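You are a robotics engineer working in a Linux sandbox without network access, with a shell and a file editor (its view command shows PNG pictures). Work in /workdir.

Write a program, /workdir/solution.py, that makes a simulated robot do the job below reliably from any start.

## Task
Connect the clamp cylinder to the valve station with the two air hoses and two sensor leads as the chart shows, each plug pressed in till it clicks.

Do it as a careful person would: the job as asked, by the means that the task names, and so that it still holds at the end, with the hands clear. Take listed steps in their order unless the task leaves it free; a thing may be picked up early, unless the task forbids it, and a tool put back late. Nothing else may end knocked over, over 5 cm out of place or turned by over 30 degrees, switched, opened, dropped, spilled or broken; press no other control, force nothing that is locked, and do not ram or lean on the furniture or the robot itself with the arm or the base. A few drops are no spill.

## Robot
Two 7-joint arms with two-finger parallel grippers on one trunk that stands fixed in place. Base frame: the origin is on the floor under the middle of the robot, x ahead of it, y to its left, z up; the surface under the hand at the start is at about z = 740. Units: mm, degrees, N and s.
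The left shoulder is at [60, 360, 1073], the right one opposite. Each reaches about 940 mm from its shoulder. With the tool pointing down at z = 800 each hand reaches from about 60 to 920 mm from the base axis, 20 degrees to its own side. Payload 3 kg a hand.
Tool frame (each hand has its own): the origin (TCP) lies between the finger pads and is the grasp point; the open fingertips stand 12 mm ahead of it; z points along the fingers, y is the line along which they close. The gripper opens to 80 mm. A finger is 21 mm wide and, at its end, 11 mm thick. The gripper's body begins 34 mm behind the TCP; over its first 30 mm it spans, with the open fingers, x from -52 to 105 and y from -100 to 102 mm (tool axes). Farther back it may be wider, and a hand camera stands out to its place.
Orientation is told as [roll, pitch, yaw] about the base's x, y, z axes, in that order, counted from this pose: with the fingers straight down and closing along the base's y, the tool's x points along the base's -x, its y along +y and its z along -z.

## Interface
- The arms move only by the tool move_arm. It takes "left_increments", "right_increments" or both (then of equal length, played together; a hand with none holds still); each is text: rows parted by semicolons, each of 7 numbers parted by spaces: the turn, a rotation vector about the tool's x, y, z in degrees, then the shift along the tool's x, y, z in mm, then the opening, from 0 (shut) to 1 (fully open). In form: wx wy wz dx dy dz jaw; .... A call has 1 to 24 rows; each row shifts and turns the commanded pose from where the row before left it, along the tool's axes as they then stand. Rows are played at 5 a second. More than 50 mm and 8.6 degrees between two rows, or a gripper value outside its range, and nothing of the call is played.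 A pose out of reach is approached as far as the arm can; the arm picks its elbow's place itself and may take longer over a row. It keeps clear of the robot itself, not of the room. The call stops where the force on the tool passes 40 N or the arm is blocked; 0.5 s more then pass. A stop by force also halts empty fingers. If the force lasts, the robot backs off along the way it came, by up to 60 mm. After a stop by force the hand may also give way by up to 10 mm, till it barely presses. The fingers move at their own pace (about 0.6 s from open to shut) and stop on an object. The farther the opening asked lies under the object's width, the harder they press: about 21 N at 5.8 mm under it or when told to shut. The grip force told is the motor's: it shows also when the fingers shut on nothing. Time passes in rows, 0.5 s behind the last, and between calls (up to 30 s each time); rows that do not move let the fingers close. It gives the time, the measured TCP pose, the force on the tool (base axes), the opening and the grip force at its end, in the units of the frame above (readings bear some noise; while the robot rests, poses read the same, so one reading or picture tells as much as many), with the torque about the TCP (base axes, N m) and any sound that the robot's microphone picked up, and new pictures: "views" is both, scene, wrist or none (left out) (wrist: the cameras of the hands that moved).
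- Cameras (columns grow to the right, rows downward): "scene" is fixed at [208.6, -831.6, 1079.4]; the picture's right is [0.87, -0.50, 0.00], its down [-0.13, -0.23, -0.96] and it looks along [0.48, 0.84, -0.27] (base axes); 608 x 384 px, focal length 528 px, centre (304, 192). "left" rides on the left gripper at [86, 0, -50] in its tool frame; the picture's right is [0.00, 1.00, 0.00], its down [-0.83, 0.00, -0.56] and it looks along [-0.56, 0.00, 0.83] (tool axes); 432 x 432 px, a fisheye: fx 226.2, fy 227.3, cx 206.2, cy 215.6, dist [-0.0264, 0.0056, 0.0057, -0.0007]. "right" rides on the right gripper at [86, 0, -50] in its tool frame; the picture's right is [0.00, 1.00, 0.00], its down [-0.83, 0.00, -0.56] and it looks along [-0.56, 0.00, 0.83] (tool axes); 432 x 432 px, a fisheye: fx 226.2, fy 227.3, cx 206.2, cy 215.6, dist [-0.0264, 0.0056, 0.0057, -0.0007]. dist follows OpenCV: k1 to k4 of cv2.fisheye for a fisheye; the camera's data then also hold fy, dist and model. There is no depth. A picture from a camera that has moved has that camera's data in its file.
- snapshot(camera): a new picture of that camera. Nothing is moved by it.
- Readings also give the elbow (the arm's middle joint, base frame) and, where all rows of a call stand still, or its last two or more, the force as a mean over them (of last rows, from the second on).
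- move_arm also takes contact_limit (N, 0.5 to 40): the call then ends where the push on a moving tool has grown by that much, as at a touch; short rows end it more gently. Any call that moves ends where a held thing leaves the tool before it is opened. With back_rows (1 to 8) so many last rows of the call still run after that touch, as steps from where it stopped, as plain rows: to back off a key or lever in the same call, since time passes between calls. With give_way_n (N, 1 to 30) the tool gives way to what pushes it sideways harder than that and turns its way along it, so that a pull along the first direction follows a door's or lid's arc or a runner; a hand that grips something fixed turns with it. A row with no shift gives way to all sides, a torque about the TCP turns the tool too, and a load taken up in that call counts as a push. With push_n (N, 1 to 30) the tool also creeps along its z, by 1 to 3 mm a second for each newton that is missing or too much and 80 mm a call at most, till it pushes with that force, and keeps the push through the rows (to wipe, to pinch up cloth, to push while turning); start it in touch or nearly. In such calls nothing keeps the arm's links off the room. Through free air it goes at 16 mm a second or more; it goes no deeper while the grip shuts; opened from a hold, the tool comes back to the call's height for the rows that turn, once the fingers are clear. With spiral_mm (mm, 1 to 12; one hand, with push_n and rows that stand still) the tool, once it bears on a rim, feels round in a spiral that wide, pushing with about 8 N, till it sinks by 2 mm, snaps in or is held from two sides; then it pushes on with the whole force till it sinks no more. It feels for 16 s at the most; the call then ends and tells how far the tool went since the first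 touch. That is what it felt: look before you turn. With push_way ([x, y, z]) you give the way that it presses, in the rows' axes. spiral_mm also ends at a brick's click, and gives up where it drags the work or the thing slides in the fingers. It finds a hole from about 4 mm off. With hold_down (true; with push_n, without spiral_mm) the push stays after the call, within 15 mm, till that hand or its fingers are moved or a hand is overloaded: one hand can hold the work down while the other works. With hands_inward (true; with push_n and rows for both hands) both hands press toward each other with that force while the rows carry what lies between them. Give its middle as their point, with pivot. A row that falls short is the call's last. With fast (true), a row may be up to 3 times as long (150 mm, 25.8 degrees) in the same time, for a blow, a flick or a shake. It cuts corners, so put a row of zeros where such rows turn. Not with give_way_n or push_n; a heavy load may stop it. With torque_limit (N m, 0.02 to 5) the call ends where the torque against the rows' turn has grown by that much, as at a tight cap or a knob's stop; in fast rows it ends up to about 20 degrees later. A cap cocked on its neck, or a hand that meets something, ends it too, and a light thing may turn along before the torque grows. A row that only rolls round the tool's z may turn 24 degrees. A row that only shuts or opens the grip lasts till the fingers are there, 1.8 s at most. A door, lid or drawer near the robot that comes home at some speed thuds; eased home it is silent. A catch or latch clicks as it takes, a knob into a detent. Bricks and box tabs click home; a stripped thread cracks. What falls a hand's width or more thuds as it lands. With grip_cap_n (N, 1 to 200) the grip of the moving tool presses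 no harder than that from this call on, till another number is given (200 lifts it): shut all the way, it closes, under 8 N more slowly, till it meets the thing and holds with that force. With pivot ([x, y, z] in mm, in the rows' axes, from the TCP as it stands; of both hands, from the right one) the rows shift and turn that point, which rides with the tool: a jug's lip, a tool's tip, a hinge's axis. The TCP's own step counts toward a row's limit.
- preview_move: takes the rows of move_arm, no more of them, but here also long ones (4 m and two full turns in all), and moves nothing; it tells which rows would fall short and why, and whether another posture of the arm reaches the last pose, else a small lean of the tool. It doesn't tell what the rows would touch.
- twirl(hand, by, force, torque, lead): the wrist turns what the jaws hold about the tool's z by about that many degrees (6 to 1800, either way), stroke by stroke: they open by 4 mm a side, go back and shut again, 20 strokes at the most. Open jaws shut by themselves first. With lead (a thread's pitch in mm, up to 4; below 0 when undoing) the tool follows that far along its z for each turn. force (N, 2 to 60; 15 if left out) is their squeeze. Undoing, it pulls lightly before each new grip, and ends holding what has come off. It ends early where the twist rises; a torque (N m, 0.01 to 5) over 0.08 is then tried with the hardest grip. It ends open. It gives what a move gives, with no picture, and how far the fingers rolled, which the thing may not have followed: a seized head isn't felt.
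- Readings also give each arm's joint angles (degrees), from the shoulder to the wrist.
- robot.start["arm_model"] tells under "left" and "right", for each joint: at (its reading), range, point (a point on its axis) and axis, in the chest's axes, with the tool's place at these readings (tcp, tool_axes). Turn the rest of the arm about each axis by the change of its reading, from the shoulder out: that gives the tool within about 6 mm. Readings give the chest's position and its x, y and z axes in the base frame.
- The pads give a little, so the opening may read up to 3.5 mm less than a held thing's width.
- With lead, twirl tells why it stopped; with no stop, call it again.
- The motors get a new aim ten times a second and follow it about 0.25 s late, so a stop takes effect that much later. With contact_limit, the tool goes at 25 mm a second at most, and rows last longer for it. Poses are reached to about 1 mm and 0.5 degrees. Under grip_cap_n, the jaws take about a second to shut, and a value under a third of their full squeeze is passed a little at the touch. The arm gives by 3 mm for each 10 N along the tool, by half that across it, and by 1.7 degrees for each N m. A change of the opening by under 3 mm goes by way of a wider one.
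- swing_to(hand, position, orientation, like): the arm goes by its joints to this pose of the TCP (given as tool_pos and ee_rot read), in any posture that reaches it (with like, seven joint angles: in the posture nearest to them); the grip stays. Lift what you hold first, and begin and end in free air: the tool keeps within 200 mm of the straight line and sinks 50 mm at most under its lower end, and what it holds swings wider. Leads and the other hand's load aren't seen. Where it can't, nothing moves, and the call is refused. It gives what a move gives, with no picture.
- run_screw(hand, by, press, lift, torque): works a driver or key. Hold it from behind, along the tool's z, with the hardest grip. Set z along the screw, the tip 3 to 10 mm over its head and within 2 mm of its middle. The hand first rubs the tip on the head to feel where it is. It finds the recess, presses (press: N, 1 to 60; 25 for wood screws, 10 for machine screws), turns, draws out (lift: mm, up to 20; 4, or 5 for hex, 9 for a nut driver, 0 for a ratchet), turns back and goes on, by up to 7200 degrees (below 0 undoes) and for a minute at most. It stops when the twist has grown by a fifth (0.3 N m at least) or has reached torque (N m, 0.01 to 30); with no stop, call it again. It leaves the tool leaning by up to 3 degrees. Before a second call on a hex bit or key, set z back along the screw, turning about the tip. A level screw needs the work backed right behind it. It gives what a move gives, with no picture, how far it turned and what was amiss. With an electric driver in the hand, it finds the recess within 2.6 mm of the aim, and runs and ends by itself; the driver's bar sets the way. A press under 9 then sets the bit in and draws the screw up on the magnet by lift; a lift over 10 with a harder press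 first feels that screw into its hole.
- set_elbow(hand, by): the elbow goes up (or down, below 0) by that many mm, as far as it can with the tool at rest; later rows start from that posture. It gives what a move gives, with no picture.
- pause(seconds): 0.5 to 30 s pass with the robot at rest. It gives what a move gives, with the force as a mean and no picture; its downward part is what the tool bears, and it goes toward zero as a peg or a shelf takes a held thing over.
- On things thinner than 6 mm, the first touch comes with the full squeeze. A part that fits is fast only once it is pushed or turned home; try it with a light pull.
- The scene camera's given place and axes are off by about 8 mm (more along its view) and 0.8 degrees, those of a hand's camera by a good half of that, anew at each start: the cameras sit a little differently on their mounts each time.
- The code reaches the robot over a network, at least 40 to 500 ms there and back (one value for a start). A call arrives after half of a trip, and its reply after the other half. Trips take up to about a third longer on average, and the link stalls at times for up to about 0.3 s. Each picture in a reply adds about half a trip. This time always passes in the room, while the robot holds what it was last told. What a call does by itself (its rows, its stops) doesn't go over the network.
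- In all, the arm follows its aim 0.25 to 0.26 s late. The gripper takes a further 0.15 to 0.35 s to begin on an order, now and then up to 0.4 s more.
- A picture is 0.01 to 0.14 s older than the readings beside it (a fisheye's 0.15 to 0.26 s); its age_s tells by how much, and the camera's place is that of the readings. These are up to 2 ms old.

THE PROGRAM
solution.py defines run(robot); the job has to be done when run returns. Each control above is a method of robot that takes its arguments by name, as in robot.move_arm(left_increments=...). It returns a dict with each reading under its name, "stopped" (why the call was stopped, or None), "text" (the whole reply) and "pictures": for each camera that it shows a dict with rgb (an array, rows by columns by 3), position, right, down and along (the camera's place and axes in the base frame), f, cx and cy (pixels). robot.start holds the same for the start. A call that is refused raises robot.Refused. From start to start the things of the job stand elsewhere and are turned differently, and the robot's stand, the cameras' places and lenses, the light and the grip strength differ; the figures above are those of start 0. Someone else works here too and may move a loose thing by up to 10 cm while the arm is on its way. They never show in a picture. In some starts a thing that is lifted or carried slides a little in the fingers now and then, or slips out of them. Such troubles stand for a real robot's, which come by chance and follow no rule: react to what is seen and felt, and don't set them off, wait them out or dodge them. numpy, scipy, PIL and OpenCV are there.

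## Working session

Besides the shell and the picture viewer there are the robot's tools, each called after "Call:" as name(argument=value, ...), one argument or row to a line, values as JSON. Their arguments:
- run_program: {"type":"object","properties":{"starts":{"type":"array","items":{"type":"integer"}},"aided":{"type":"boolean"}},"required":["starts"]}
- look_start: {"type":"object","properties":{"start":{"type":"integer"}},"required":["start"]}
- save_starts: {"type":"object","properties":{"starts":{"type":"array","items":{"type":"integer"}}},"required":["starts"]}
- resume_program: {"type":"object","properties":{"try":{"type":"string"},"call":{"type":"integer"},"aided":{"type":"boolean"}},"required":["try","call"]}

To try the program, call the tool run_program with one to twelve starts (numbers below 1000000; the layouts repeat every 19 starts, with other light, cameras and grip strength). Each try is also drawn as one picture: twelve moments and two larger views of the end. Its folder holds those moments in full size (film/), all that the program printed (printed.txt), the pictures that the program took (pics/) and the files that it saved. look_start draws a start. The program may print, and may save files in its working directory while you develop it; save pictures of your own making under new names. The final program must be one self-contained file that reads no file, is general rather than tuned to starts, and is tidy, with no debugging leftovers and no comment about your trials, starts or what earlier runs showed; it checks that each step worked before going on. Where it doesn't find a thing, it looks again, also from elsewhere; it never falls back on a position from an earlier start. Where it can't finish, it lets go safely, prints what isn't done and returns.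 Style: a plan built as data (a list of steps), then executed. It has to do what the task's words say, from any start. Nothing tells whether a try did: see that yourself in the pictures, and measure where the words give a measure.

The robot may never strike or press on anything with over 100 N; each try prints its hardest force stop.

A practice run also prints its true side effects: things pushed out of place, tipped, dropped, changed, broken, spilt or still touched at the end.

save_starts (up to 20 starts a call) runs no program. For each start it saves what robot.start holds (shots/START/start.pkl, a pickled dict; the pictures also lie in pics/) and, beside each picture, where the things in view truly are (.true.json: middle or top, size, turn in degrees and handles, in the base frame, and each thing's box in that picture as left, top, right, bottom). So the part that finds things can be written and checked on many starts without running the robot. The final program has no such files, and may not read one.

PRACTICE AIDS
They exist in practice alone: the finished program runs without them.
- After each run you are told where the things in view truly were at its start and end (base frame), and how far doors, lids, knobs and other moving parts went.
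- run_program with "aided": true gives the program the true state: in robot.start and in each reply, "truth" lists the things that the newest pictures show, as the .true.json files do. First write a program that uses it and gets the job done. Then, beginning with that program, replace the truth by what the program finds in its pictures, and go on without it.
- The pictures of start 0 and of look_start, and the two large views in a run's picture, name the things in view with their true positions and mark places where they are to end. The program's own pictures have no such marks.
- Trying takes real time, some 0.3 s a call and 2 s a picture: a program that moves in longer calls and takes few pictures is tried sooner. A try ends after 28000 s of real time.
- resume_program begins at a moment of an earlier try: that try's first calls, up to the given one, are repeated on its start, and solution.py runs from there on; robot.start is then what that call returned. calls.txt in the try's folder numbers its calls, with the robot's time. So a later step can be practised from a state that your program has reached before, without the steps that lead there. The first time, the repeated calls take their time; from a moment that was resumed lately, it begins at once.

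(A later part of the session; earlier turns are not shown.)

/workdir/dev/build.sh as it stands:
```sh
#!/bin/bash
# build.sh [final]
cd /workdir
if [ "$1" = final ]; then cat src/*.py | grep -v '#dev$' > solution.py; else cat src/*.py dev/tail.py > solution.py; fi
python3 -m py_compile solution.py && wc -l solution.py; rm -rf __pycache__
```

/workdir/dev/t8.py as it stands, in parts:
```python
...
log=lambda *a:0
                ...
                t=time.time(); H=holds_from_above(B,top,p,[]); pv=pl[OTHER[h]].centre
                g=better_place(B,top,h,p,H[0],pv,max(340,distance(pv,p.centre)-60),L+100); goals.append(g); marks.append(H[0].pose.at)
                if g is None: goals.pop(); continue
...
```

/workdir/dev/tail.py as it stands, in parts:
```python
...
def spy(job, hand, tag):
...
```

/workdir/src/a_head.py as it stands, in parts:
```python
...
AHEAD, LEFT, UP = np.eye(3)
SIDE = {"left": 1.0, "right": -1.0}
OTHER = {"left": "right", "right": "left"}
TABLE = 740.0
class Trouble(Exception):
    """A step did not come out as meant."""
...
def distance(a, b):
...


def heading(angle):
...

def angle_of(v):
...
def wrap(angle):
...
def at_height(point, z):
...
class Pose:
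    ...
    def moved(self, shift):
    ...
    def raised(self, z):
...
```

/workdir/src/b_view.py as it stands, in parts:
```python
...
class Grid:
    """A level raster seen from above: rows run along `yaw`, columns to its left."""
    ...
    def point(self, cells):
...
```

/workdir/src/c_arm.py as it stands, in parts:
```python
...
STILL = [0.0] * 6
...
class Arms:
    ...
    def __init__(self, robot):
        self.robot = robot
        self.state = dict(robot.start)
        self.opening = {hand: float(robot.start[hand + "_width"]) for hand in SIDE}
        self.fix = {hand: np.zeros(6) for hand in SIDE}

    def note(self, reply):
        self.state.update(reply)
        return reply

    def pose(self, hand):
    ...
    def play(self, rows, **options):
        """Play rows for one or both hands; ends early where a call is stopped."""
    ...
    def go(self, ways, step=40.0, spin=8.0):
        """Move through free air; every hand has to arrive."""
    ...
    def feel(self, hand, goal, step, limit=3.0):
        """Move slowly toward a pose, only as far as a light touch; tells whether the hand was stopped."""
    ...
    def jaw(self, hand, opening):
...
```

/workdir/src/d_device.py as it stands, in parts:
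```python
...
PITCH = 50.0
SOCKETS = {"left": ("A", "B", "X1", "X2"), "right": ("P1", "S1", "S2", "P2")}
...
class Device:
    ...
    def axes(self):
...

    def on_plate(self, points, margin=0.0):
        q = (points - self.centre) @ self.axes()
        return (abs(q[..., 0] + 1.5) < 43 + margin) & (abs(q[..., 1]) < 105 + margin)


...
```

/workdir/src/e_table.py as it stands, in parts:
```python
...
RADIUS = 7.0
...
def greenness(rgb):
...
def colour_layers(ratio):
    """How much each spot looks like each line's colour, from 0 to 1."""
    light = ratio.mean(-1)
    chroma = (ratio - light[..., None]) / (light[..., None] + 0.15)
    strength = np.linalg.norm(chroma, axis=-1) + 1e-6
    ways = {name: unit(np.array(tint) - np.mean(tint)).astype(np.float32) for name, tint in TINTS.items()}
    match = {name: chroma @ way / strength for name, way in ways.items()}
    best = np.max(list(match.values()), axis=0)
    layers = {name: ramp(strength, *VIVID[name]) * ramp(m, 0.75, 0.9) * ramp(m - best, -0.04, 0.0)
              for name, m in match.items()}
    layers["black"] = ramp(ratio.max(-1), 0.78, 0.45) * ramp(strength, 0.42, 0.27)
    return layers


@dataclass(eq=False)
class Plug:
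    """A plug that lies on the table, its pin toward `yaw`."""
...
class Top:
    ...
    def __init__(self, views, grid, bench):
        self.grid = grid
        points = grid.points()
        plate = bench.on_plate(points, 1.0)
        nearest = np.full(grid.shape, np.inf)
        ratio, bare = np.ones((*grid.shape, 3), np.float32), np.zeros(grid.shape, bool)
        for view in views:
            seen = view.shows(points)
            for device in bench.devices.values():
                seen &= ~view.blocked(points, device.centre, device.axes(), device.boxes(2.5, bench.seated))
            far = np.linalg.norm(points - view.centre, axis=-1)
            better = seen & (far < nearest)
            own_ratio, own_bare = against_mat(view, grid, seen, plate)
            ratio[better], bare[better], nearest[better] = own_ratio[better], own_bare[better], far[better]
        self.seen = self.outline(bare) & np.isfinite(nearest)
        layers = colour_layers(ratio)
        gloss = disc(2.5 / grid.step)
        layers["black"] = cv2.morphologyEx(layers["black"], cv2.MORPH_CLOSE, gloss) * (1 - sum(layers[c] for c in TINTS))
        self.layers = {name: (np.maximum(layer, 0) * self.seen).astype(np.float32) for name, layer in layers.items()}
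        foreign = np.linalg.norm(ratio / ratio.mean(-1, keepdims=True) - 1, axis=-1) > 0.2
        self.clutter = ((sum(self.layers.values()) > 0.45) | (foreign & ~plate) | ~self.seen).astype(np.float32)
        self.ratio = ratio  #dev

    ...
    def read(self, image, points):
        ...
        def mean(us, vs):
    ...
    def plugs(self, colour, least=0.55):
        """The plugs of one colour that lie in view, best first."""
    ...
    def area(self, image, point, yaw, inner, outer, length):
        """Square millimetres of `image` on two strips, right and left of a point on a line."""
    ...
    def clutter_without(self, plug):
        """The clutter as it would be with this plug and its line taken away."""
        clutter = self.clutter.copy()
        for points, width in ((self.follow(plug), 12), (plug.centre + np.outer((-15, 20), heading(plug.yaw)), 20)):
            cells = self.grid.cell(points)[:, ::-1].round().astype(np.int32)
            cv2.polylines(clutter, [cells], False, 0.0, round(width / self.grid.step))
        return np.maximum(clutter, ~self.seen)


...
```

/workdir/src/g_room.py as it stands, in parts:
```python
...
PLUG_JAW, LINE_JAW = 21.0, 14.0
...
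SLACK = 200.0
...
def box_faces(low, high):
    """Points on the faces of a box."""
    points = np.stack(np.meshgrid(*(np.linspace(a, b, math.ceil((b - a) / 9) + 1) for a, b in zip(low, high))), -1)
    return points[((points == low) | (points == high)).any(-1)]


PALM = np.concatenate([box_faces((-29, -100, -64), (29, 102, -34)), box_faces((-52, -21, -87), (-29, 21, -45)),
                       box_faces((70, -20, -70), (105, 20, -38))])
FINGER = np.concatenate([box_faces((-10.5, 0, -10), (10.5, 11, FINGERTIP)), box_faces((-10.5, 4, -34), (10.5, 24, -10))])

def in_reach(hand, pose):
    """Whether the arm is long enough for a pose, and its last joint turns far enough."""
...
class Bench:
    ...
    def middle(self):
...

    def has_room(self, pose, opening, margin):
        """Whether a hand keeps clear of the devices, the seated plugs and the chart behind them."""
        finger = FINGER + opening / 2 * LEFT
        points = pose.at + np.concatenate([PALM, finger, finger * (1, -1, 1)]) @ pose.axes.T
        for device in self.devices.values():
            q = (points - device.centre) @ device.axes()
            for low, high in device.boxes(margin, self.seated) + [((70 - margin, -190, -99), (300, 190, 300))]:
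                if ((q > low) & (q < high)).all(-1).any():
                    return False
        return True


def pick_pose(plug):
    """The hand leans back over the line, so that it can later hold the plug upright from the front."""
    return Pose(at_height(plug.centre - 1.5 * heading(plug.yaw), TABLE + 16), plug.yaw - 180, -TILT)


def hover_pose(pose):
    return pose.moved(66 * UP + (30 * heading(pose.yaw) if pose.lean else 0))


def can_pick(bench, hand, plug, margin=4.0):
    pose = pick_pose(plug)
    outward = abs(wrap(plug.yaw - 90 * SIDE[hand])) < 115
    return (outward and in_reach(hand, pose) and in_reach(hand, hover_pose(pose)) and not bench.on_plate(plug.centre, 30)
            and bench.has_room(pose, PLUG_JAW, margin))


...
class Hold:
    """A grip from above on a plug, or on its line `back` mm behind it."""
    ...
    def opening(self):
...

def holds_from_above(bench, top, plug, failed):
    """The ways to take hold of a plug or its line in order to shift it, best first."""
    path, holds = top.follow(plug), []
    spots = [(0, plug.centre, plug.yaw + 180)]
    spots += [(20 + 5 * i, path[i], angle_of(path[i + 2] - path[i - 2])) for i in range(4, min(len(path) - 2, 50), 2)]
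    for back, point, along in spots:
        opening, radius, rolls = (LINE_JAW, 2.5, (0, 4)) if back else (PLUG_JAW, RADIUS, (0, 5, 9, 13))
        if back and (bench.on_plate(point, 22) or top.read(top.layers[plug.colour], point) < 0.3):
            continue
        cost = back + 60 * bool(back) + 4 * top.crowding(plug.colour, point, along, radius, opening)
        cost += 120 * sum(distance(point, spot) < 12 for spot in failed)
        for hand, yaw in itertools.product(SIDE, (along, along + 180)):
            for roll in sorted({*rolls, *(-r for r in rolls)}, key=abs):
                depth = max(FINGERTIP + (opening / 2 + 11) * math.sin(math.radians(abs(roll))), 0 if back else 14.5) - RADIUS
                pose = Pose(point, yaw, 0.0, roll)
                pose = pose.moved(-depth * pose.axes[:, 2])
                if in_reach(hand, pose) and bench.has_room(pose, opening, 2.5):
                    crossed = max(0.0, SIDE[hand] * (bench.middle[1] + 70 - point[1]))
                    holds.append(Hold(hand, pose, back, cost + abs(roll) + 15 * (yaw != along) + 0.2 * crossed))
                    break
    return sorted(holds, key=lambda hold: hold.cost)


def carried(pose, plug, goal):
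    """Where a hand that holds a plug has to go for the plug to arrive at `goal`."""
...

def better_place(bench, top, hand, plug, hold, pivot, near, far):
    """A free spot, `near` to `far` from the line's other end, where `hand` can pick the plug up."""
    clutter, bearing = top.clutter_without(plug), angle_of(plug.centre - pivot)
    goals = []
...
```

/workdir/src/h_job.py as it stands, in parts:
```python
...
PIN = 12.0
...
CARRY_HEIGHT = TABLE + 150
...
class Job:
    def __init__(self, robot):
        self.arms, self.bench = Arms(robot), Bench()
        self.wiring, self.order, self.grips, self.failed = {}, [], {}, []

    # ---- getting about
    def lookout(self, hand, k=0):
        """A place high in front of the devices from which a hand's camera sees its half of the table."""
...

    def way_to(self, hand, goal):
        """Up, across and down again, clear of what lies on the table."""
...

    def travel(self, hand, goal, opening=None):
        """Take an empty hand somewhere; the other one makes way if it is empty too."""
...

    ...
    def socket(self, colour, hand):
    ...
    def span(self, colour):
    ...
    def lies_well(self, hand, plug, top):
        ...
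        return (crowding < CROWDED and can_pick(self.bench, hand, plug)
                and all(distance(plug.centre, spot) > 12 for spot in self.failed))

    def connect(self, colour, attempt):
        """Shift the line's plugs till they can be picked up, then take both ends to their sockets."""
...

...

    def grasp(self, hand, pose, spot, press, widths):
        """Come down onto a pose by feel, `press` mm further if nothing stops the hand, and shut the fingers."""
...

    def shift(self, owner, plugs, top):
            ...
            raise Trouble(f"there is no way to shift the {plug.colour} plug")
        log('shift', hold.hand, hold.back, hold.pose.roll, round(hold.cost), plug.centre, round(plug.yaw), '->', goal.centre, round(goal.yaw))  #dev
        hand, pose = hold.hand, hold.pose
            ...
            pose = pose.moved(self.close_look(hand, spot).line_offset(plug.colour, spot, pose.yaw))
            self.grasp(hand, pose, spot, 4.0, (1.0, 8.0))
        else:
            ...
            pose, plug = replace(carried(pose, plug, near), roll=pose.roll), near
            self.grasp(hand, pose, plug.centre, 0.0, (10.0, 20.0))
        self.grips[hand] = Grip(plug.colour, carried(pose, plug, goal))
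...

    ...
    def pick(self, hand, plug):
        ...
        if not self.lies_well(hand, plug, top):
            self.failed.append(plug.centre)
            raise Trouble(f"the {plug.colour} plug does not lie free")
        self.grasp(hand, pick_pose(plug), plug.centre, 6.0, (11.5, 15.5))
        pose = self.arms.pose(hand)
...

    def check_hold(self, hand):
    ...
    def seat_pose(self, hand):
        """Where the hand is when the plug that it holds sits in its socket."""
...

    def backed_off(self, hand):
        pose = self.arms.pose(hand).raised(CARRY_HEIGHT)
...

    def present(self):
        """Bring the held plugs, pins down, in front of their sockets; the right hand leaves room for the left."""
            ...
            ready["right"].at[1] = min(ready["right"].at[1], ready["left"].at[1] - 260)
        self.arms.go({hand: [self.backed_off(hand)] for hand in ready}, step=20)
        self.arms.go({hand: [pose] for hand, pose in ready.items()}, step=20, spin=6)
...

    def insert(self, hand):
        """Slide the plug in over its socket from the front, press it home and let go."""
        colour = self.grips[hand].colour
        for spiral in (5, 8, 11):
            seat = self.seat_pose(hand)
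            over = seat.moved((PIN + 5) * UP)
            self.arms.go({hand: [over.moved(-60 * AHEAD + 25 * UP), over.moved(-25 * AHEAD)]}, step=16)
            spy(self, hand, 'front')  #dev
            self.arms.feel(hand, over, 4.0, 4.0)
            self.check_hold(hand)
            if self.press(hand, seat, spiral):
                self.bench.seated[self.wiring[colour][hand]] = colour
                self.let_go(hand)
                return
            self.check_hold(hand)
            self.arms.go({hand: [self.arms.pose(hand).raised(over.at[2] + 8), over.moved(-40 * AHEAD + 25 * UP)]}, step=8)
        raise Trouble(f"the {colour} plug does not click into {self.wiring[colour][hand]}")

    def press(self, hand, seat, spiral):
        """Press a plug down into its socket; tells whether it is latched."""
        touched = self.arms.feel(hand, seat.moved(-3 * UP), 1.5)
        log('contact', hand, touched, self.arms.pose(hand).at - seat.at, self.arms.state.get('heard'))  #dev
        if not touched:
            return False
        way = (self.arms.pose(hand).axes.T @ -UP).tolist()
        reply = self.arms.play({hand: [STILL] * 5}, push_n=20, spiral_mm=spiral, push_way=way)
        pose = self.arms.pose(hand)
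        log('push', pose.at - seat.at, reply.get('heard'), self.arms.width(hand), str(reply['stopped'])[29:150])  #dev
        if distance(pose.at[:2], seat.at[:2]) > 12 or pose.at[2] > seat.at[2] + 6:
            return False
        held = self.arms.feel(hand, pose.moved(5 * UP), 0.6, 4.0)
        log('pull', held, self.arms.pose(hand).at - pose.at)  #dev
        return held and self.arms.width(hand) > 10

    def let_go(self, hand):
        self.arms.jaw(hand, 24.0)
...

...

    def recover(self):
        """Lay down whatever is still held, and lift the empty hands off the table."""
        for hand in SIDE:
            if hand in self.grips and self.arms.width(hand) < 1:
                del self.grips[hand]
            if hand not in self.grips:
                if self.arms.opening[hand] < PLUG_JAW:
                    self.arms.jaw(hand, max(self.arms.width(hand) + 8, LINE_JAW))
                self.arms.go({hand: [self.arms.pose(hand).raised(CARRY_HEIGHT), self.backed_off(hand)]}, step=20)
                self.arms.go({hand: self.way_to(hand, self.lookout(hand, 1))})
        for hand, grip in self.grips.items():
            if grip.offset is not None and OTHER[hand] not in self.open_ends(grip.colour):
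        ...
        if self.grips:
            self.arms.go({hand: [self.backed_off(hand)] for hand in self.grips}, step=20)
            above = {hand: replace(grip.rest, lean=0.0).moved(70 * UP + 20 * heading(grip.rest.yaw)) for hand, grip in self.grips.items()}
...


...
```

View /workdir/tmp/m.png

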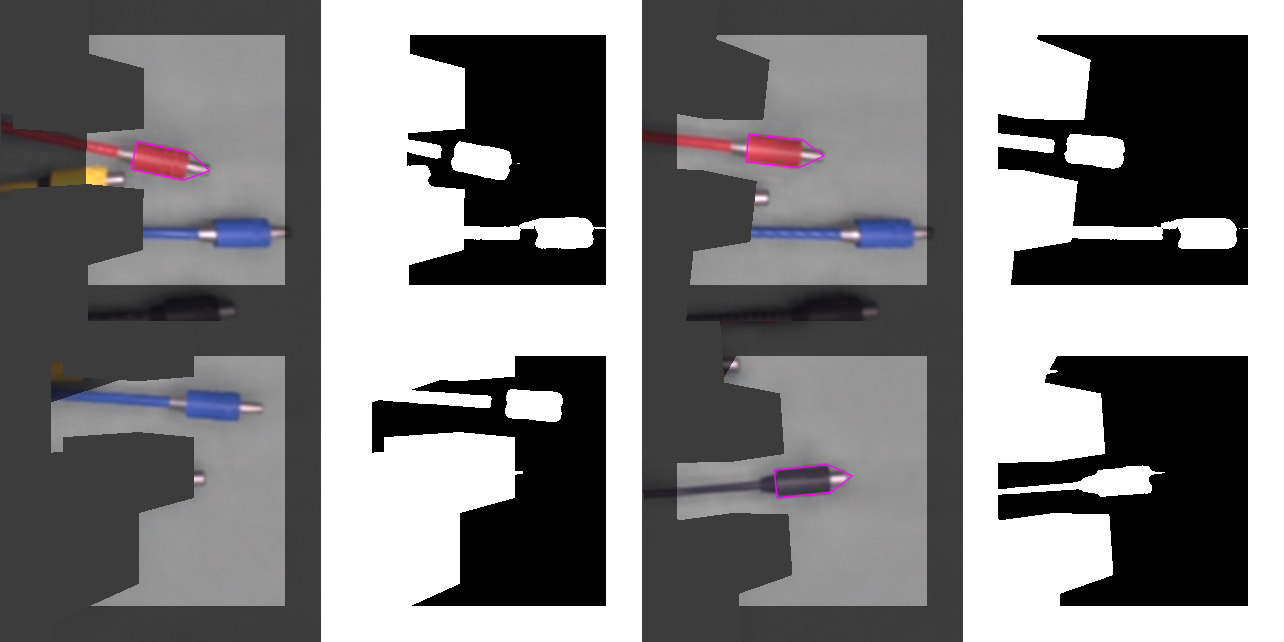

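```bash
cd /workdir && python3 - <<'EOF'
def sub(path, pairs):
    s=open(path).read()
    for a,b in pairs:
        if isinstance(a,tuple):
            i=s.index(a[0]); j=s.index(a[1],i) if a[1] else len(s); s=s[:i]+b+s[j:]
        else:
            assert a in s,a; s=s.replace(a,b,1)
    open(path,'w').write(s)
import inspect
open('/workdir/dev/sub.py','w').write('''def sub(path, pairs):
    path='/workdir/src/'+path; s=open(path).read()
    for a,b in pairs:
        if isinstance(a,tuple):
            i=s.index(a[0]); j=s.index(a[1],i) if a[1] else len(s); s=s[:i]+b+s[j:]
        else:
            assert a in s,a; s=s.replace(a,b,1)
    open(path,'w').write(s)
''')
sub('/workdir/src/e_table.py',[
(('        foreign = np.linalg.norm(','        self.ratio'),'''        light = ratio.mean(-1)
        foreign = (np.linalg.norm(ratio / light[..., None] - 1, axis=-1) > 0.2) | ((light > 1.15) & (greenness(ratio) < 0.95))
        self.clutter = (((sum(self.layers.values()) > 0.45) | (foreign & ~plate)) & self.seen).astype(np.float32)
'''),
('"""The clutter as it would be with this plug and its line taken away."""','"""Where there would be no room, with this plug and its line taken away."""'),
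])
sub('/workdir/src/d_device.py',[
('''    def on_plate(self''','''    def arches(self, margin, seated):
        """The wall that the connected lines form above the row, out to the farthest seated plug."""
        ys = [PITCH * (1.5 - k) for k, name in enumerate(self.names) if name in seated]
        if not ys:
            return []
        ys.append(-150 if self.names == SOCKETS["left"] else 150)
        return [(np.array([-8, min(ys) - 7, 0]) - margin, np.array([8, max(ys) + 7, 165]) + margin)]

    def on_plate(self'''),
])
sub('/workdir/src/g_room.py',[
(('PALM = ','FINGER = '),'''PALM = np.concatenate([box_faces((-30, -100, -100), (30, 102, -34)), box_faces((-52, -21, -87), (-29, 21, -45)),
                       box_faces((70, -20, -70), (105, 20, -38)), box_faces((-50, -50, -250), (50, 50, -100))])
'''),
("math.ceil((b - a) / 9)","math.ceil((b - a) / 12)"),
(('    def has_room(','def pick_pose'),'''    def has_room(self, pose, opening, margin, spare_lines=True):
        """Whether a hand keeps clear of the devices, the seated plugs, their lines and the chart behind."""
        finger = FINGER + opening / 2 * LEFT
        points = pose.at + np.concatenate([PALM, finger, finger * (1, -1, 1)]) @ pose.axes.T
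        for device in self.devices.values():
            q = (points - device.centre) @ device.axes()
            q = q[q[:, 0] > -25 - margin]
            boxes = device.boxes(margin, self.seated) + [((70 - margin, -190, -99), (300, 190, 300))]
            for low, high in boxes + spare_lines * device.arches(margin, self.seated):
                if ((q > low) & (q < high)).all(-1).any():
                    return False
        return True


'''),
("(30 * heading(pose.yaw) if pose.lean else 0)","(40 * heading(pose.yaw) if pose.lean else 0)"),
(('    pose = pick_pose(plug)\n    outward','@dataclass\nclass Hold'),'''    poses = pick_pose(plug), hover_pose(pick_pose(plug))
    return (abs(wrap(plug.yaw - 90 * SIDE[hand])) < 115 and not bench.on_plate(plug.centre, 30)
            and all(in_reach(hand, pose) and bench.has_room(pose, PLUG_JAW, margin) for pose in poses))


'''),
("def holds_from_above(bench, top, plug, failed)","def holds_from_above(bench, top, plug, missed)"),
("        cost += 120 * sum(distance(point, spot) < 12 for spot in failed)\n","        cost += 120 * sum(distance(point, spot) < 15 for spot in missed)\n"),
(('                if in_reach(hand, pose) and bench.has_room(pose, opening, 2.5):','    return sorted(holds'),'''                if in_reach(hand, pose) and bench.has_room(pose, opening, 2.5, spare_lines=False):
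                    awkward = abs(roll) + 15 * (yaw != along) + 0.2 * max(0.0, SIDE[hand] * (bench.middle[1] + 70 - point[1]))
                    holds.append(Hold(hand, pose, back, cost + awkward + 40 * (not bench.has_room(pose, opening, 0.0))))
                    break
'''),
(('def better_place(',None),'''def better_place(bench, top, hand, plug, hold, far_end, length, balked):
    """A free spot where `hand` can pick a plug up; `far_end` is the line's other plug, or the socket that holds it."""
    if isinstance(far_end, Plug):
        pivot, taut = far_end.centre, length + 43
        near, far = max(340, distance(pivot, plug.centre) - 60), taut + 60
    else:
        pivot, taut = at_height(far_end, plug.centre[2]), np.inf
        near, far = length - 190, length - 60
    clutter, bearing, goals = top.clutter_without(plug), angle_of(plug.centre - pivot), []
    for centre in Grid(plug.centre, (300, 300), 10.0).points().reshape(-1, 3):
        reach, way = distance(centre, pivot), angle_of(centre - pivot)
        if (near <= reach <= far and centre[0] < bench.row - 30 and abs(wrap(way - 90 * SIDE[hand])) < 80
                and all(distance(centre, spot) > 40 for spot in balked)):
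            cost = distance(centre, plug.centre) + abs(reach - distance(plug.centre, pivot))
            yaw = way + np.clip(0.4 * wrap(way - bearing) + 0.5 * wrap(plug.yaw - bearing), -20, 20)
            goals.append((cost, max(0.0, reach - taut), Plug(plug.colour, centre, yaw)))
    best, least = None, np.inf
    for cost, drag, goal in sorted(goals, key=lambda entry: entry[0]):
        if cost > least:
            break
        cost += top.area(clutter, goal.centre, goal.yaw, 0.5, 27, 24) + 0.15 * top.area(clutter, goal.centre, goal.yaw, 28, 42, 24)
        if drag and cost < least:
            dragged = replace(far_end, centre=far_end.centre - drag * heading(far_end.yaw))
            cost += 80 * (can_pick(bench, OTHER[hand], far_end) and not can_pick(bench, OTHER[hand], dragged, 10))
        pose = carried(hold.pose, plug, goal)
        if (cost < least and all(can_pick(bench, hand, replace(goal, yaw=goal.yaw + off), 16) for off in (-10, 10))
                and in_reach(hold.hand, pose) and bench.has_room(pose, 30, 5)):
            best, least = goal, cost
    return best
'''),
])
sub('/workdir/src/c_arm.py',[
('''        self.fix = {hand: np.zeros(6) for hand in SIDE}
''','''        self.fix = {hand: np.zeros(6) for hand in SIDE}
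        self.sounds = []
'''),
('''        self.state.update(reply)
''','''        self.state.update(reply)
        self.sounds.append(str(reply.get("heard")))
'''),
])
sub('/workdir/src/h_job.py',[
("        self.wiring, self.order, self.grips, self.failed = {}, [], {}, []\n","        self.wiring, self.order, self.grips = {}, [], {}\n        self.balked, self.missed = [], []  # spots where a pick, or a hold from above, has failed\n"),
(('    def way_to(','    def travel('),'''    def in_front(self, pose):
        """The same pose at carrying height or above, and well in front of the devices."""
        spare = self.bench.row - 130 - pose.at[0] if self.bench.seated or self.grips else 0.0
        return pose.raised(CARRY_HEIGHT).moved(min(0.0, spare) * AHEAD)

    def way_to(self, hand, goal):
        """Up, across and down again, clear of what lies on the table and of the connected lines."""
        start = self.arms.pose(hand)
        way = [start.raised(TABLE + 80), self.in_front(start), self.in_front(goal).raised(TABLE + 170)]
        return way + [replace(way[-1], at=at_height(way[-1].at, goal.at[2])), goal]

'''),
("    def connect(self, colour, attempt):","    def connect(self, colour, attempt):"),
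("all(distance(plug.centre, spot) > 12 for spot in self.failed))","all(distance(plug.centre, spot) > 15 for spot in self.balked))"),
(('    def grasp(self','        log(\'shift\''),'''    def grasp(self, hand, pose, press, widths):
        """Come down onto a pose by feel, `press` mm further if nothing stops the hand, and shut the fingers."""
        if not (self.arms.feel(hand, pose.moved(45 * UP), 5.0, 8.0) or self.arms.feel(hand, pose.moved(10 * UP), 5.0, 8.0)):
            self.arms.feel(hand, pose.moved(-press * UP), 2.0)
        short = self.arms.pose(hand).at[2] - pose.at[2]
        width = self.arms.jaw(hand, 0.0) if short < 4.5 else 0.0
        log('grasp', hand, short, width)  #dev
        if not widths[0] < width < widths[1]:
            (self.balked if pose.lean else self.missed).append(at_height(pose.at, TABLE + RADIUS))
            raise Trouble(f"the {hand} hand did not get hold")

    def shift(self, owner, plugs, top):
        """Move a plug that lies badly to a spot where its hand can pick it up."""
        plug = plugs[owner]
        far_end = plugs.get(OTHER[owner], self.socket(plug.colour, OTHER[owner]))
        for hold in holds_from_above(self.bench, top, plug, self.missed)[:6]:
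            goal = better_place(self.bench, top, owner, plug, hold, far_end, self.span(plug.colour) + SLACK, self.balked)
            if goal is not None:
                break
        else:
            raise Trouble(f"there is no way to shift the {plug.colour} plug")
'''),
("self.grasp(hand, pose, spot, 4.0, (1.0, 8.0))","self.grasp(hand, pose, 4.0, (1.0, 8.0))"),
("self.grasp(hand, pose, plug.centre, 0.0, (10.0, 20.0))","self.grasp(hand, pose, 0.0, (10.0, 20.0))"),
("self.failed.append(plug.centre)","self.balked.append(plug.centre)"),
("self.grasp(hand, pick_pose(plug), plug.centre, 6.0, (11.5, 15.5))","self.grasp(hand, pick_pose(plug), 6.0, (11.5, 15.5))"),
(('    def backed_off(','    def present('),''),
("self.arms.go({hand: [self.backed_off(hand)] for hand in ready}, step=20)","self.arms.go({hand: [self.in_front(self.arms.pose(hand))] for hand in ready}, step=20)"),
(('    def insert(self','    def let_go('),'''    def insert(self, hand):
        """Bring the plug in over its socket from the front, press it home and let go."""
        colour = self.grips[hand].colour
        for spiral in (4, 6, 9, 11):
            seat = self.seat_pose(hand)
            over = seat.moved((PIN + 12) * UP)
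            self.arms.go({hand: [over.moved(20 * UP - 60 * AHEAD), over.moved(-25 * AHEAD)]}, step=16)
            spy(self, hand, 'front')  #dev
            self.arms.feel(hand, over, 4.0, 8.0)
            self.check_hold(hand)
            if self.arms.feel(hand, seat.moved(-6 * UP), 1.5) and self.press(hand, seat, spiral):
                self.bench.seated[self.wiring[colour][hand]] = colour
                self.let_go(hand)
                return
            self.check_hold(hand)
            self.arms.go({hand: [self.arms.pose(hand).raised(over.at[2]), over.moved(20 * UP - 40 * AHEAD)]}, step=8)
        raise Trouble(f"the {colour} plug does not click into {self.wiring[colour][hand]}")

    def press(self, hand, seat, spiral):
        """Press a plug that touches its socket down into it; tells whether it has latched."""
        log('contact', hand, self.arms.pose(hand).at - seat.at)  #dev
        del self.arms.sounds[:-1]
        for options in ({"push_n": 20, "spiral_mm": spiral}, {"push_n": 28}):
            reply = self.arms.play({hand: [STILL] * 8}, push_way=(self.arms.pose(hand).axes.T @ -UP).tolist(), **options)
            pose, clicked = self.arms.pose(hand), any(word in sound for sound in self.arms.sounds for word in ("snap", "click"))
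            log('push', pose.at - seat.at, reply.get('heard'), self.arms.width(hand), str(reply['stopped'])[29:80])  #dev
            held = self.arms.feel(hand, pose.moved(5 * UP), 0.6, 4.0) and self.arms.width(hand) > 10
            log('pull', held, self.arms.pose(hand).at - pose.at)  #dev
            if clicked or not held:
                return held
        return distance(pose.at, seat.at) < 3.5

'''),
(('    def recover(self','        for hand, grip in self.grips.items():'),'''    def recover(self):
        """Lay down whatever is still held, and lift the empty hands off the table."""
        for hand in SIDE:
            if hand in self.grips and self.arms.width(hand) < 1:
                del self.grips[hand]
            if hand not in self.grips:
                if self.arms.opening[hand] == 0:
                    self.arms.jaw(hand, max(self.arms.width(hand) + 8, LINE_JAW))
                self.arms.go({hand: self.way_to(hand, self.lookout(hand, 1))}, step=25)
'''),
("self.arms.go({hand: [self.backed_off(hand)] for hand in self.grips}, step=20)","self.arms.go({hand: [self.in_front(self.arms.pose(hand))] for hand in self.grips}, step=20)"),
])
EOF
sed -i 's/g=better_place(B,top,h,p,H\[0\],pv,max(340,distance(pv,p.centre)-60),L+100)/g=better_place(B,top,h,p,H[0],pl[OTHER[h]],L,[])/' dev/t8.py; python3 dev/t8.py | grep '^  '; dev/build.sh
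cat > dev/lg.sh <<'EOF'
#!/bin/bash
# lg.sh run_dir : compact log
sed -E 's/array\(//g; s/([0-9]\.[0-9])[0-9]+/\1/g; s/ +/ /g; s/; the commanded pose.*//; s/, 747\.0? ?//g; s/ ?:? it sank and bears.*//' /workdir/runs/$1/log.txt | cut -c1-${W:-140}
EOF
chmod +x dev/lg.sh
```

```text
    red left 36 False left 40 4 104 [-80.   0.   0.] 11 0.5
    blue right 4 False right 0 0 16 [-150.   30.    0.] -24 0.8
    yellow right 117 True right 60 0 120 [-50. -30.   0.] -3 0.3
    red left 168 False right 260 4 339 [-90.  10.   0.] 12 0.7
    red right 0 False right 0 -5 5 [-70.   0.   0.] -14 0.5
    black right 110 True right 110 0 170 [-40.   0.   0.] -7 0.3
    red left 0 False left 0 5 5 [-200.    0.    0.] 28 1.0
    blue right 243 False right 70 -4 134 [-70. -20.   0.] -16 0.5
    yellow left 9 True 
    yellow right 122 False right 80 -4 146 [-100.  -20.    0.] -25 0.7
    black right 61 True right 110 0 175 [-30.   0.   0.] -7 0.3
    red right 13 False right 180 0 240 [-120.  -20.    0.] -29 0.5
    blue right 0 False right 0 0 0 [-40.   0.   0.] 0 0.3
    black left 187 True left 70 0 130 [-90. -10.   0.] 19 0.4
    red right 0 False right 0 -5 5 [-190.   40.    0.] -30 0.8
    red left 0 False left 0 0 0 [-160.  -50.    0.] 19 0.6
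    red right 0 False right 0 0 0 [-100.    0.    0.] -12 0.3
    blue left 0 False left 0 0 0 [-40.  20.   0.] 1 0.3
    blue right 0 False right 0 0 0 [-50.   0.   0.] -8 0.4
1212 solution.py
```

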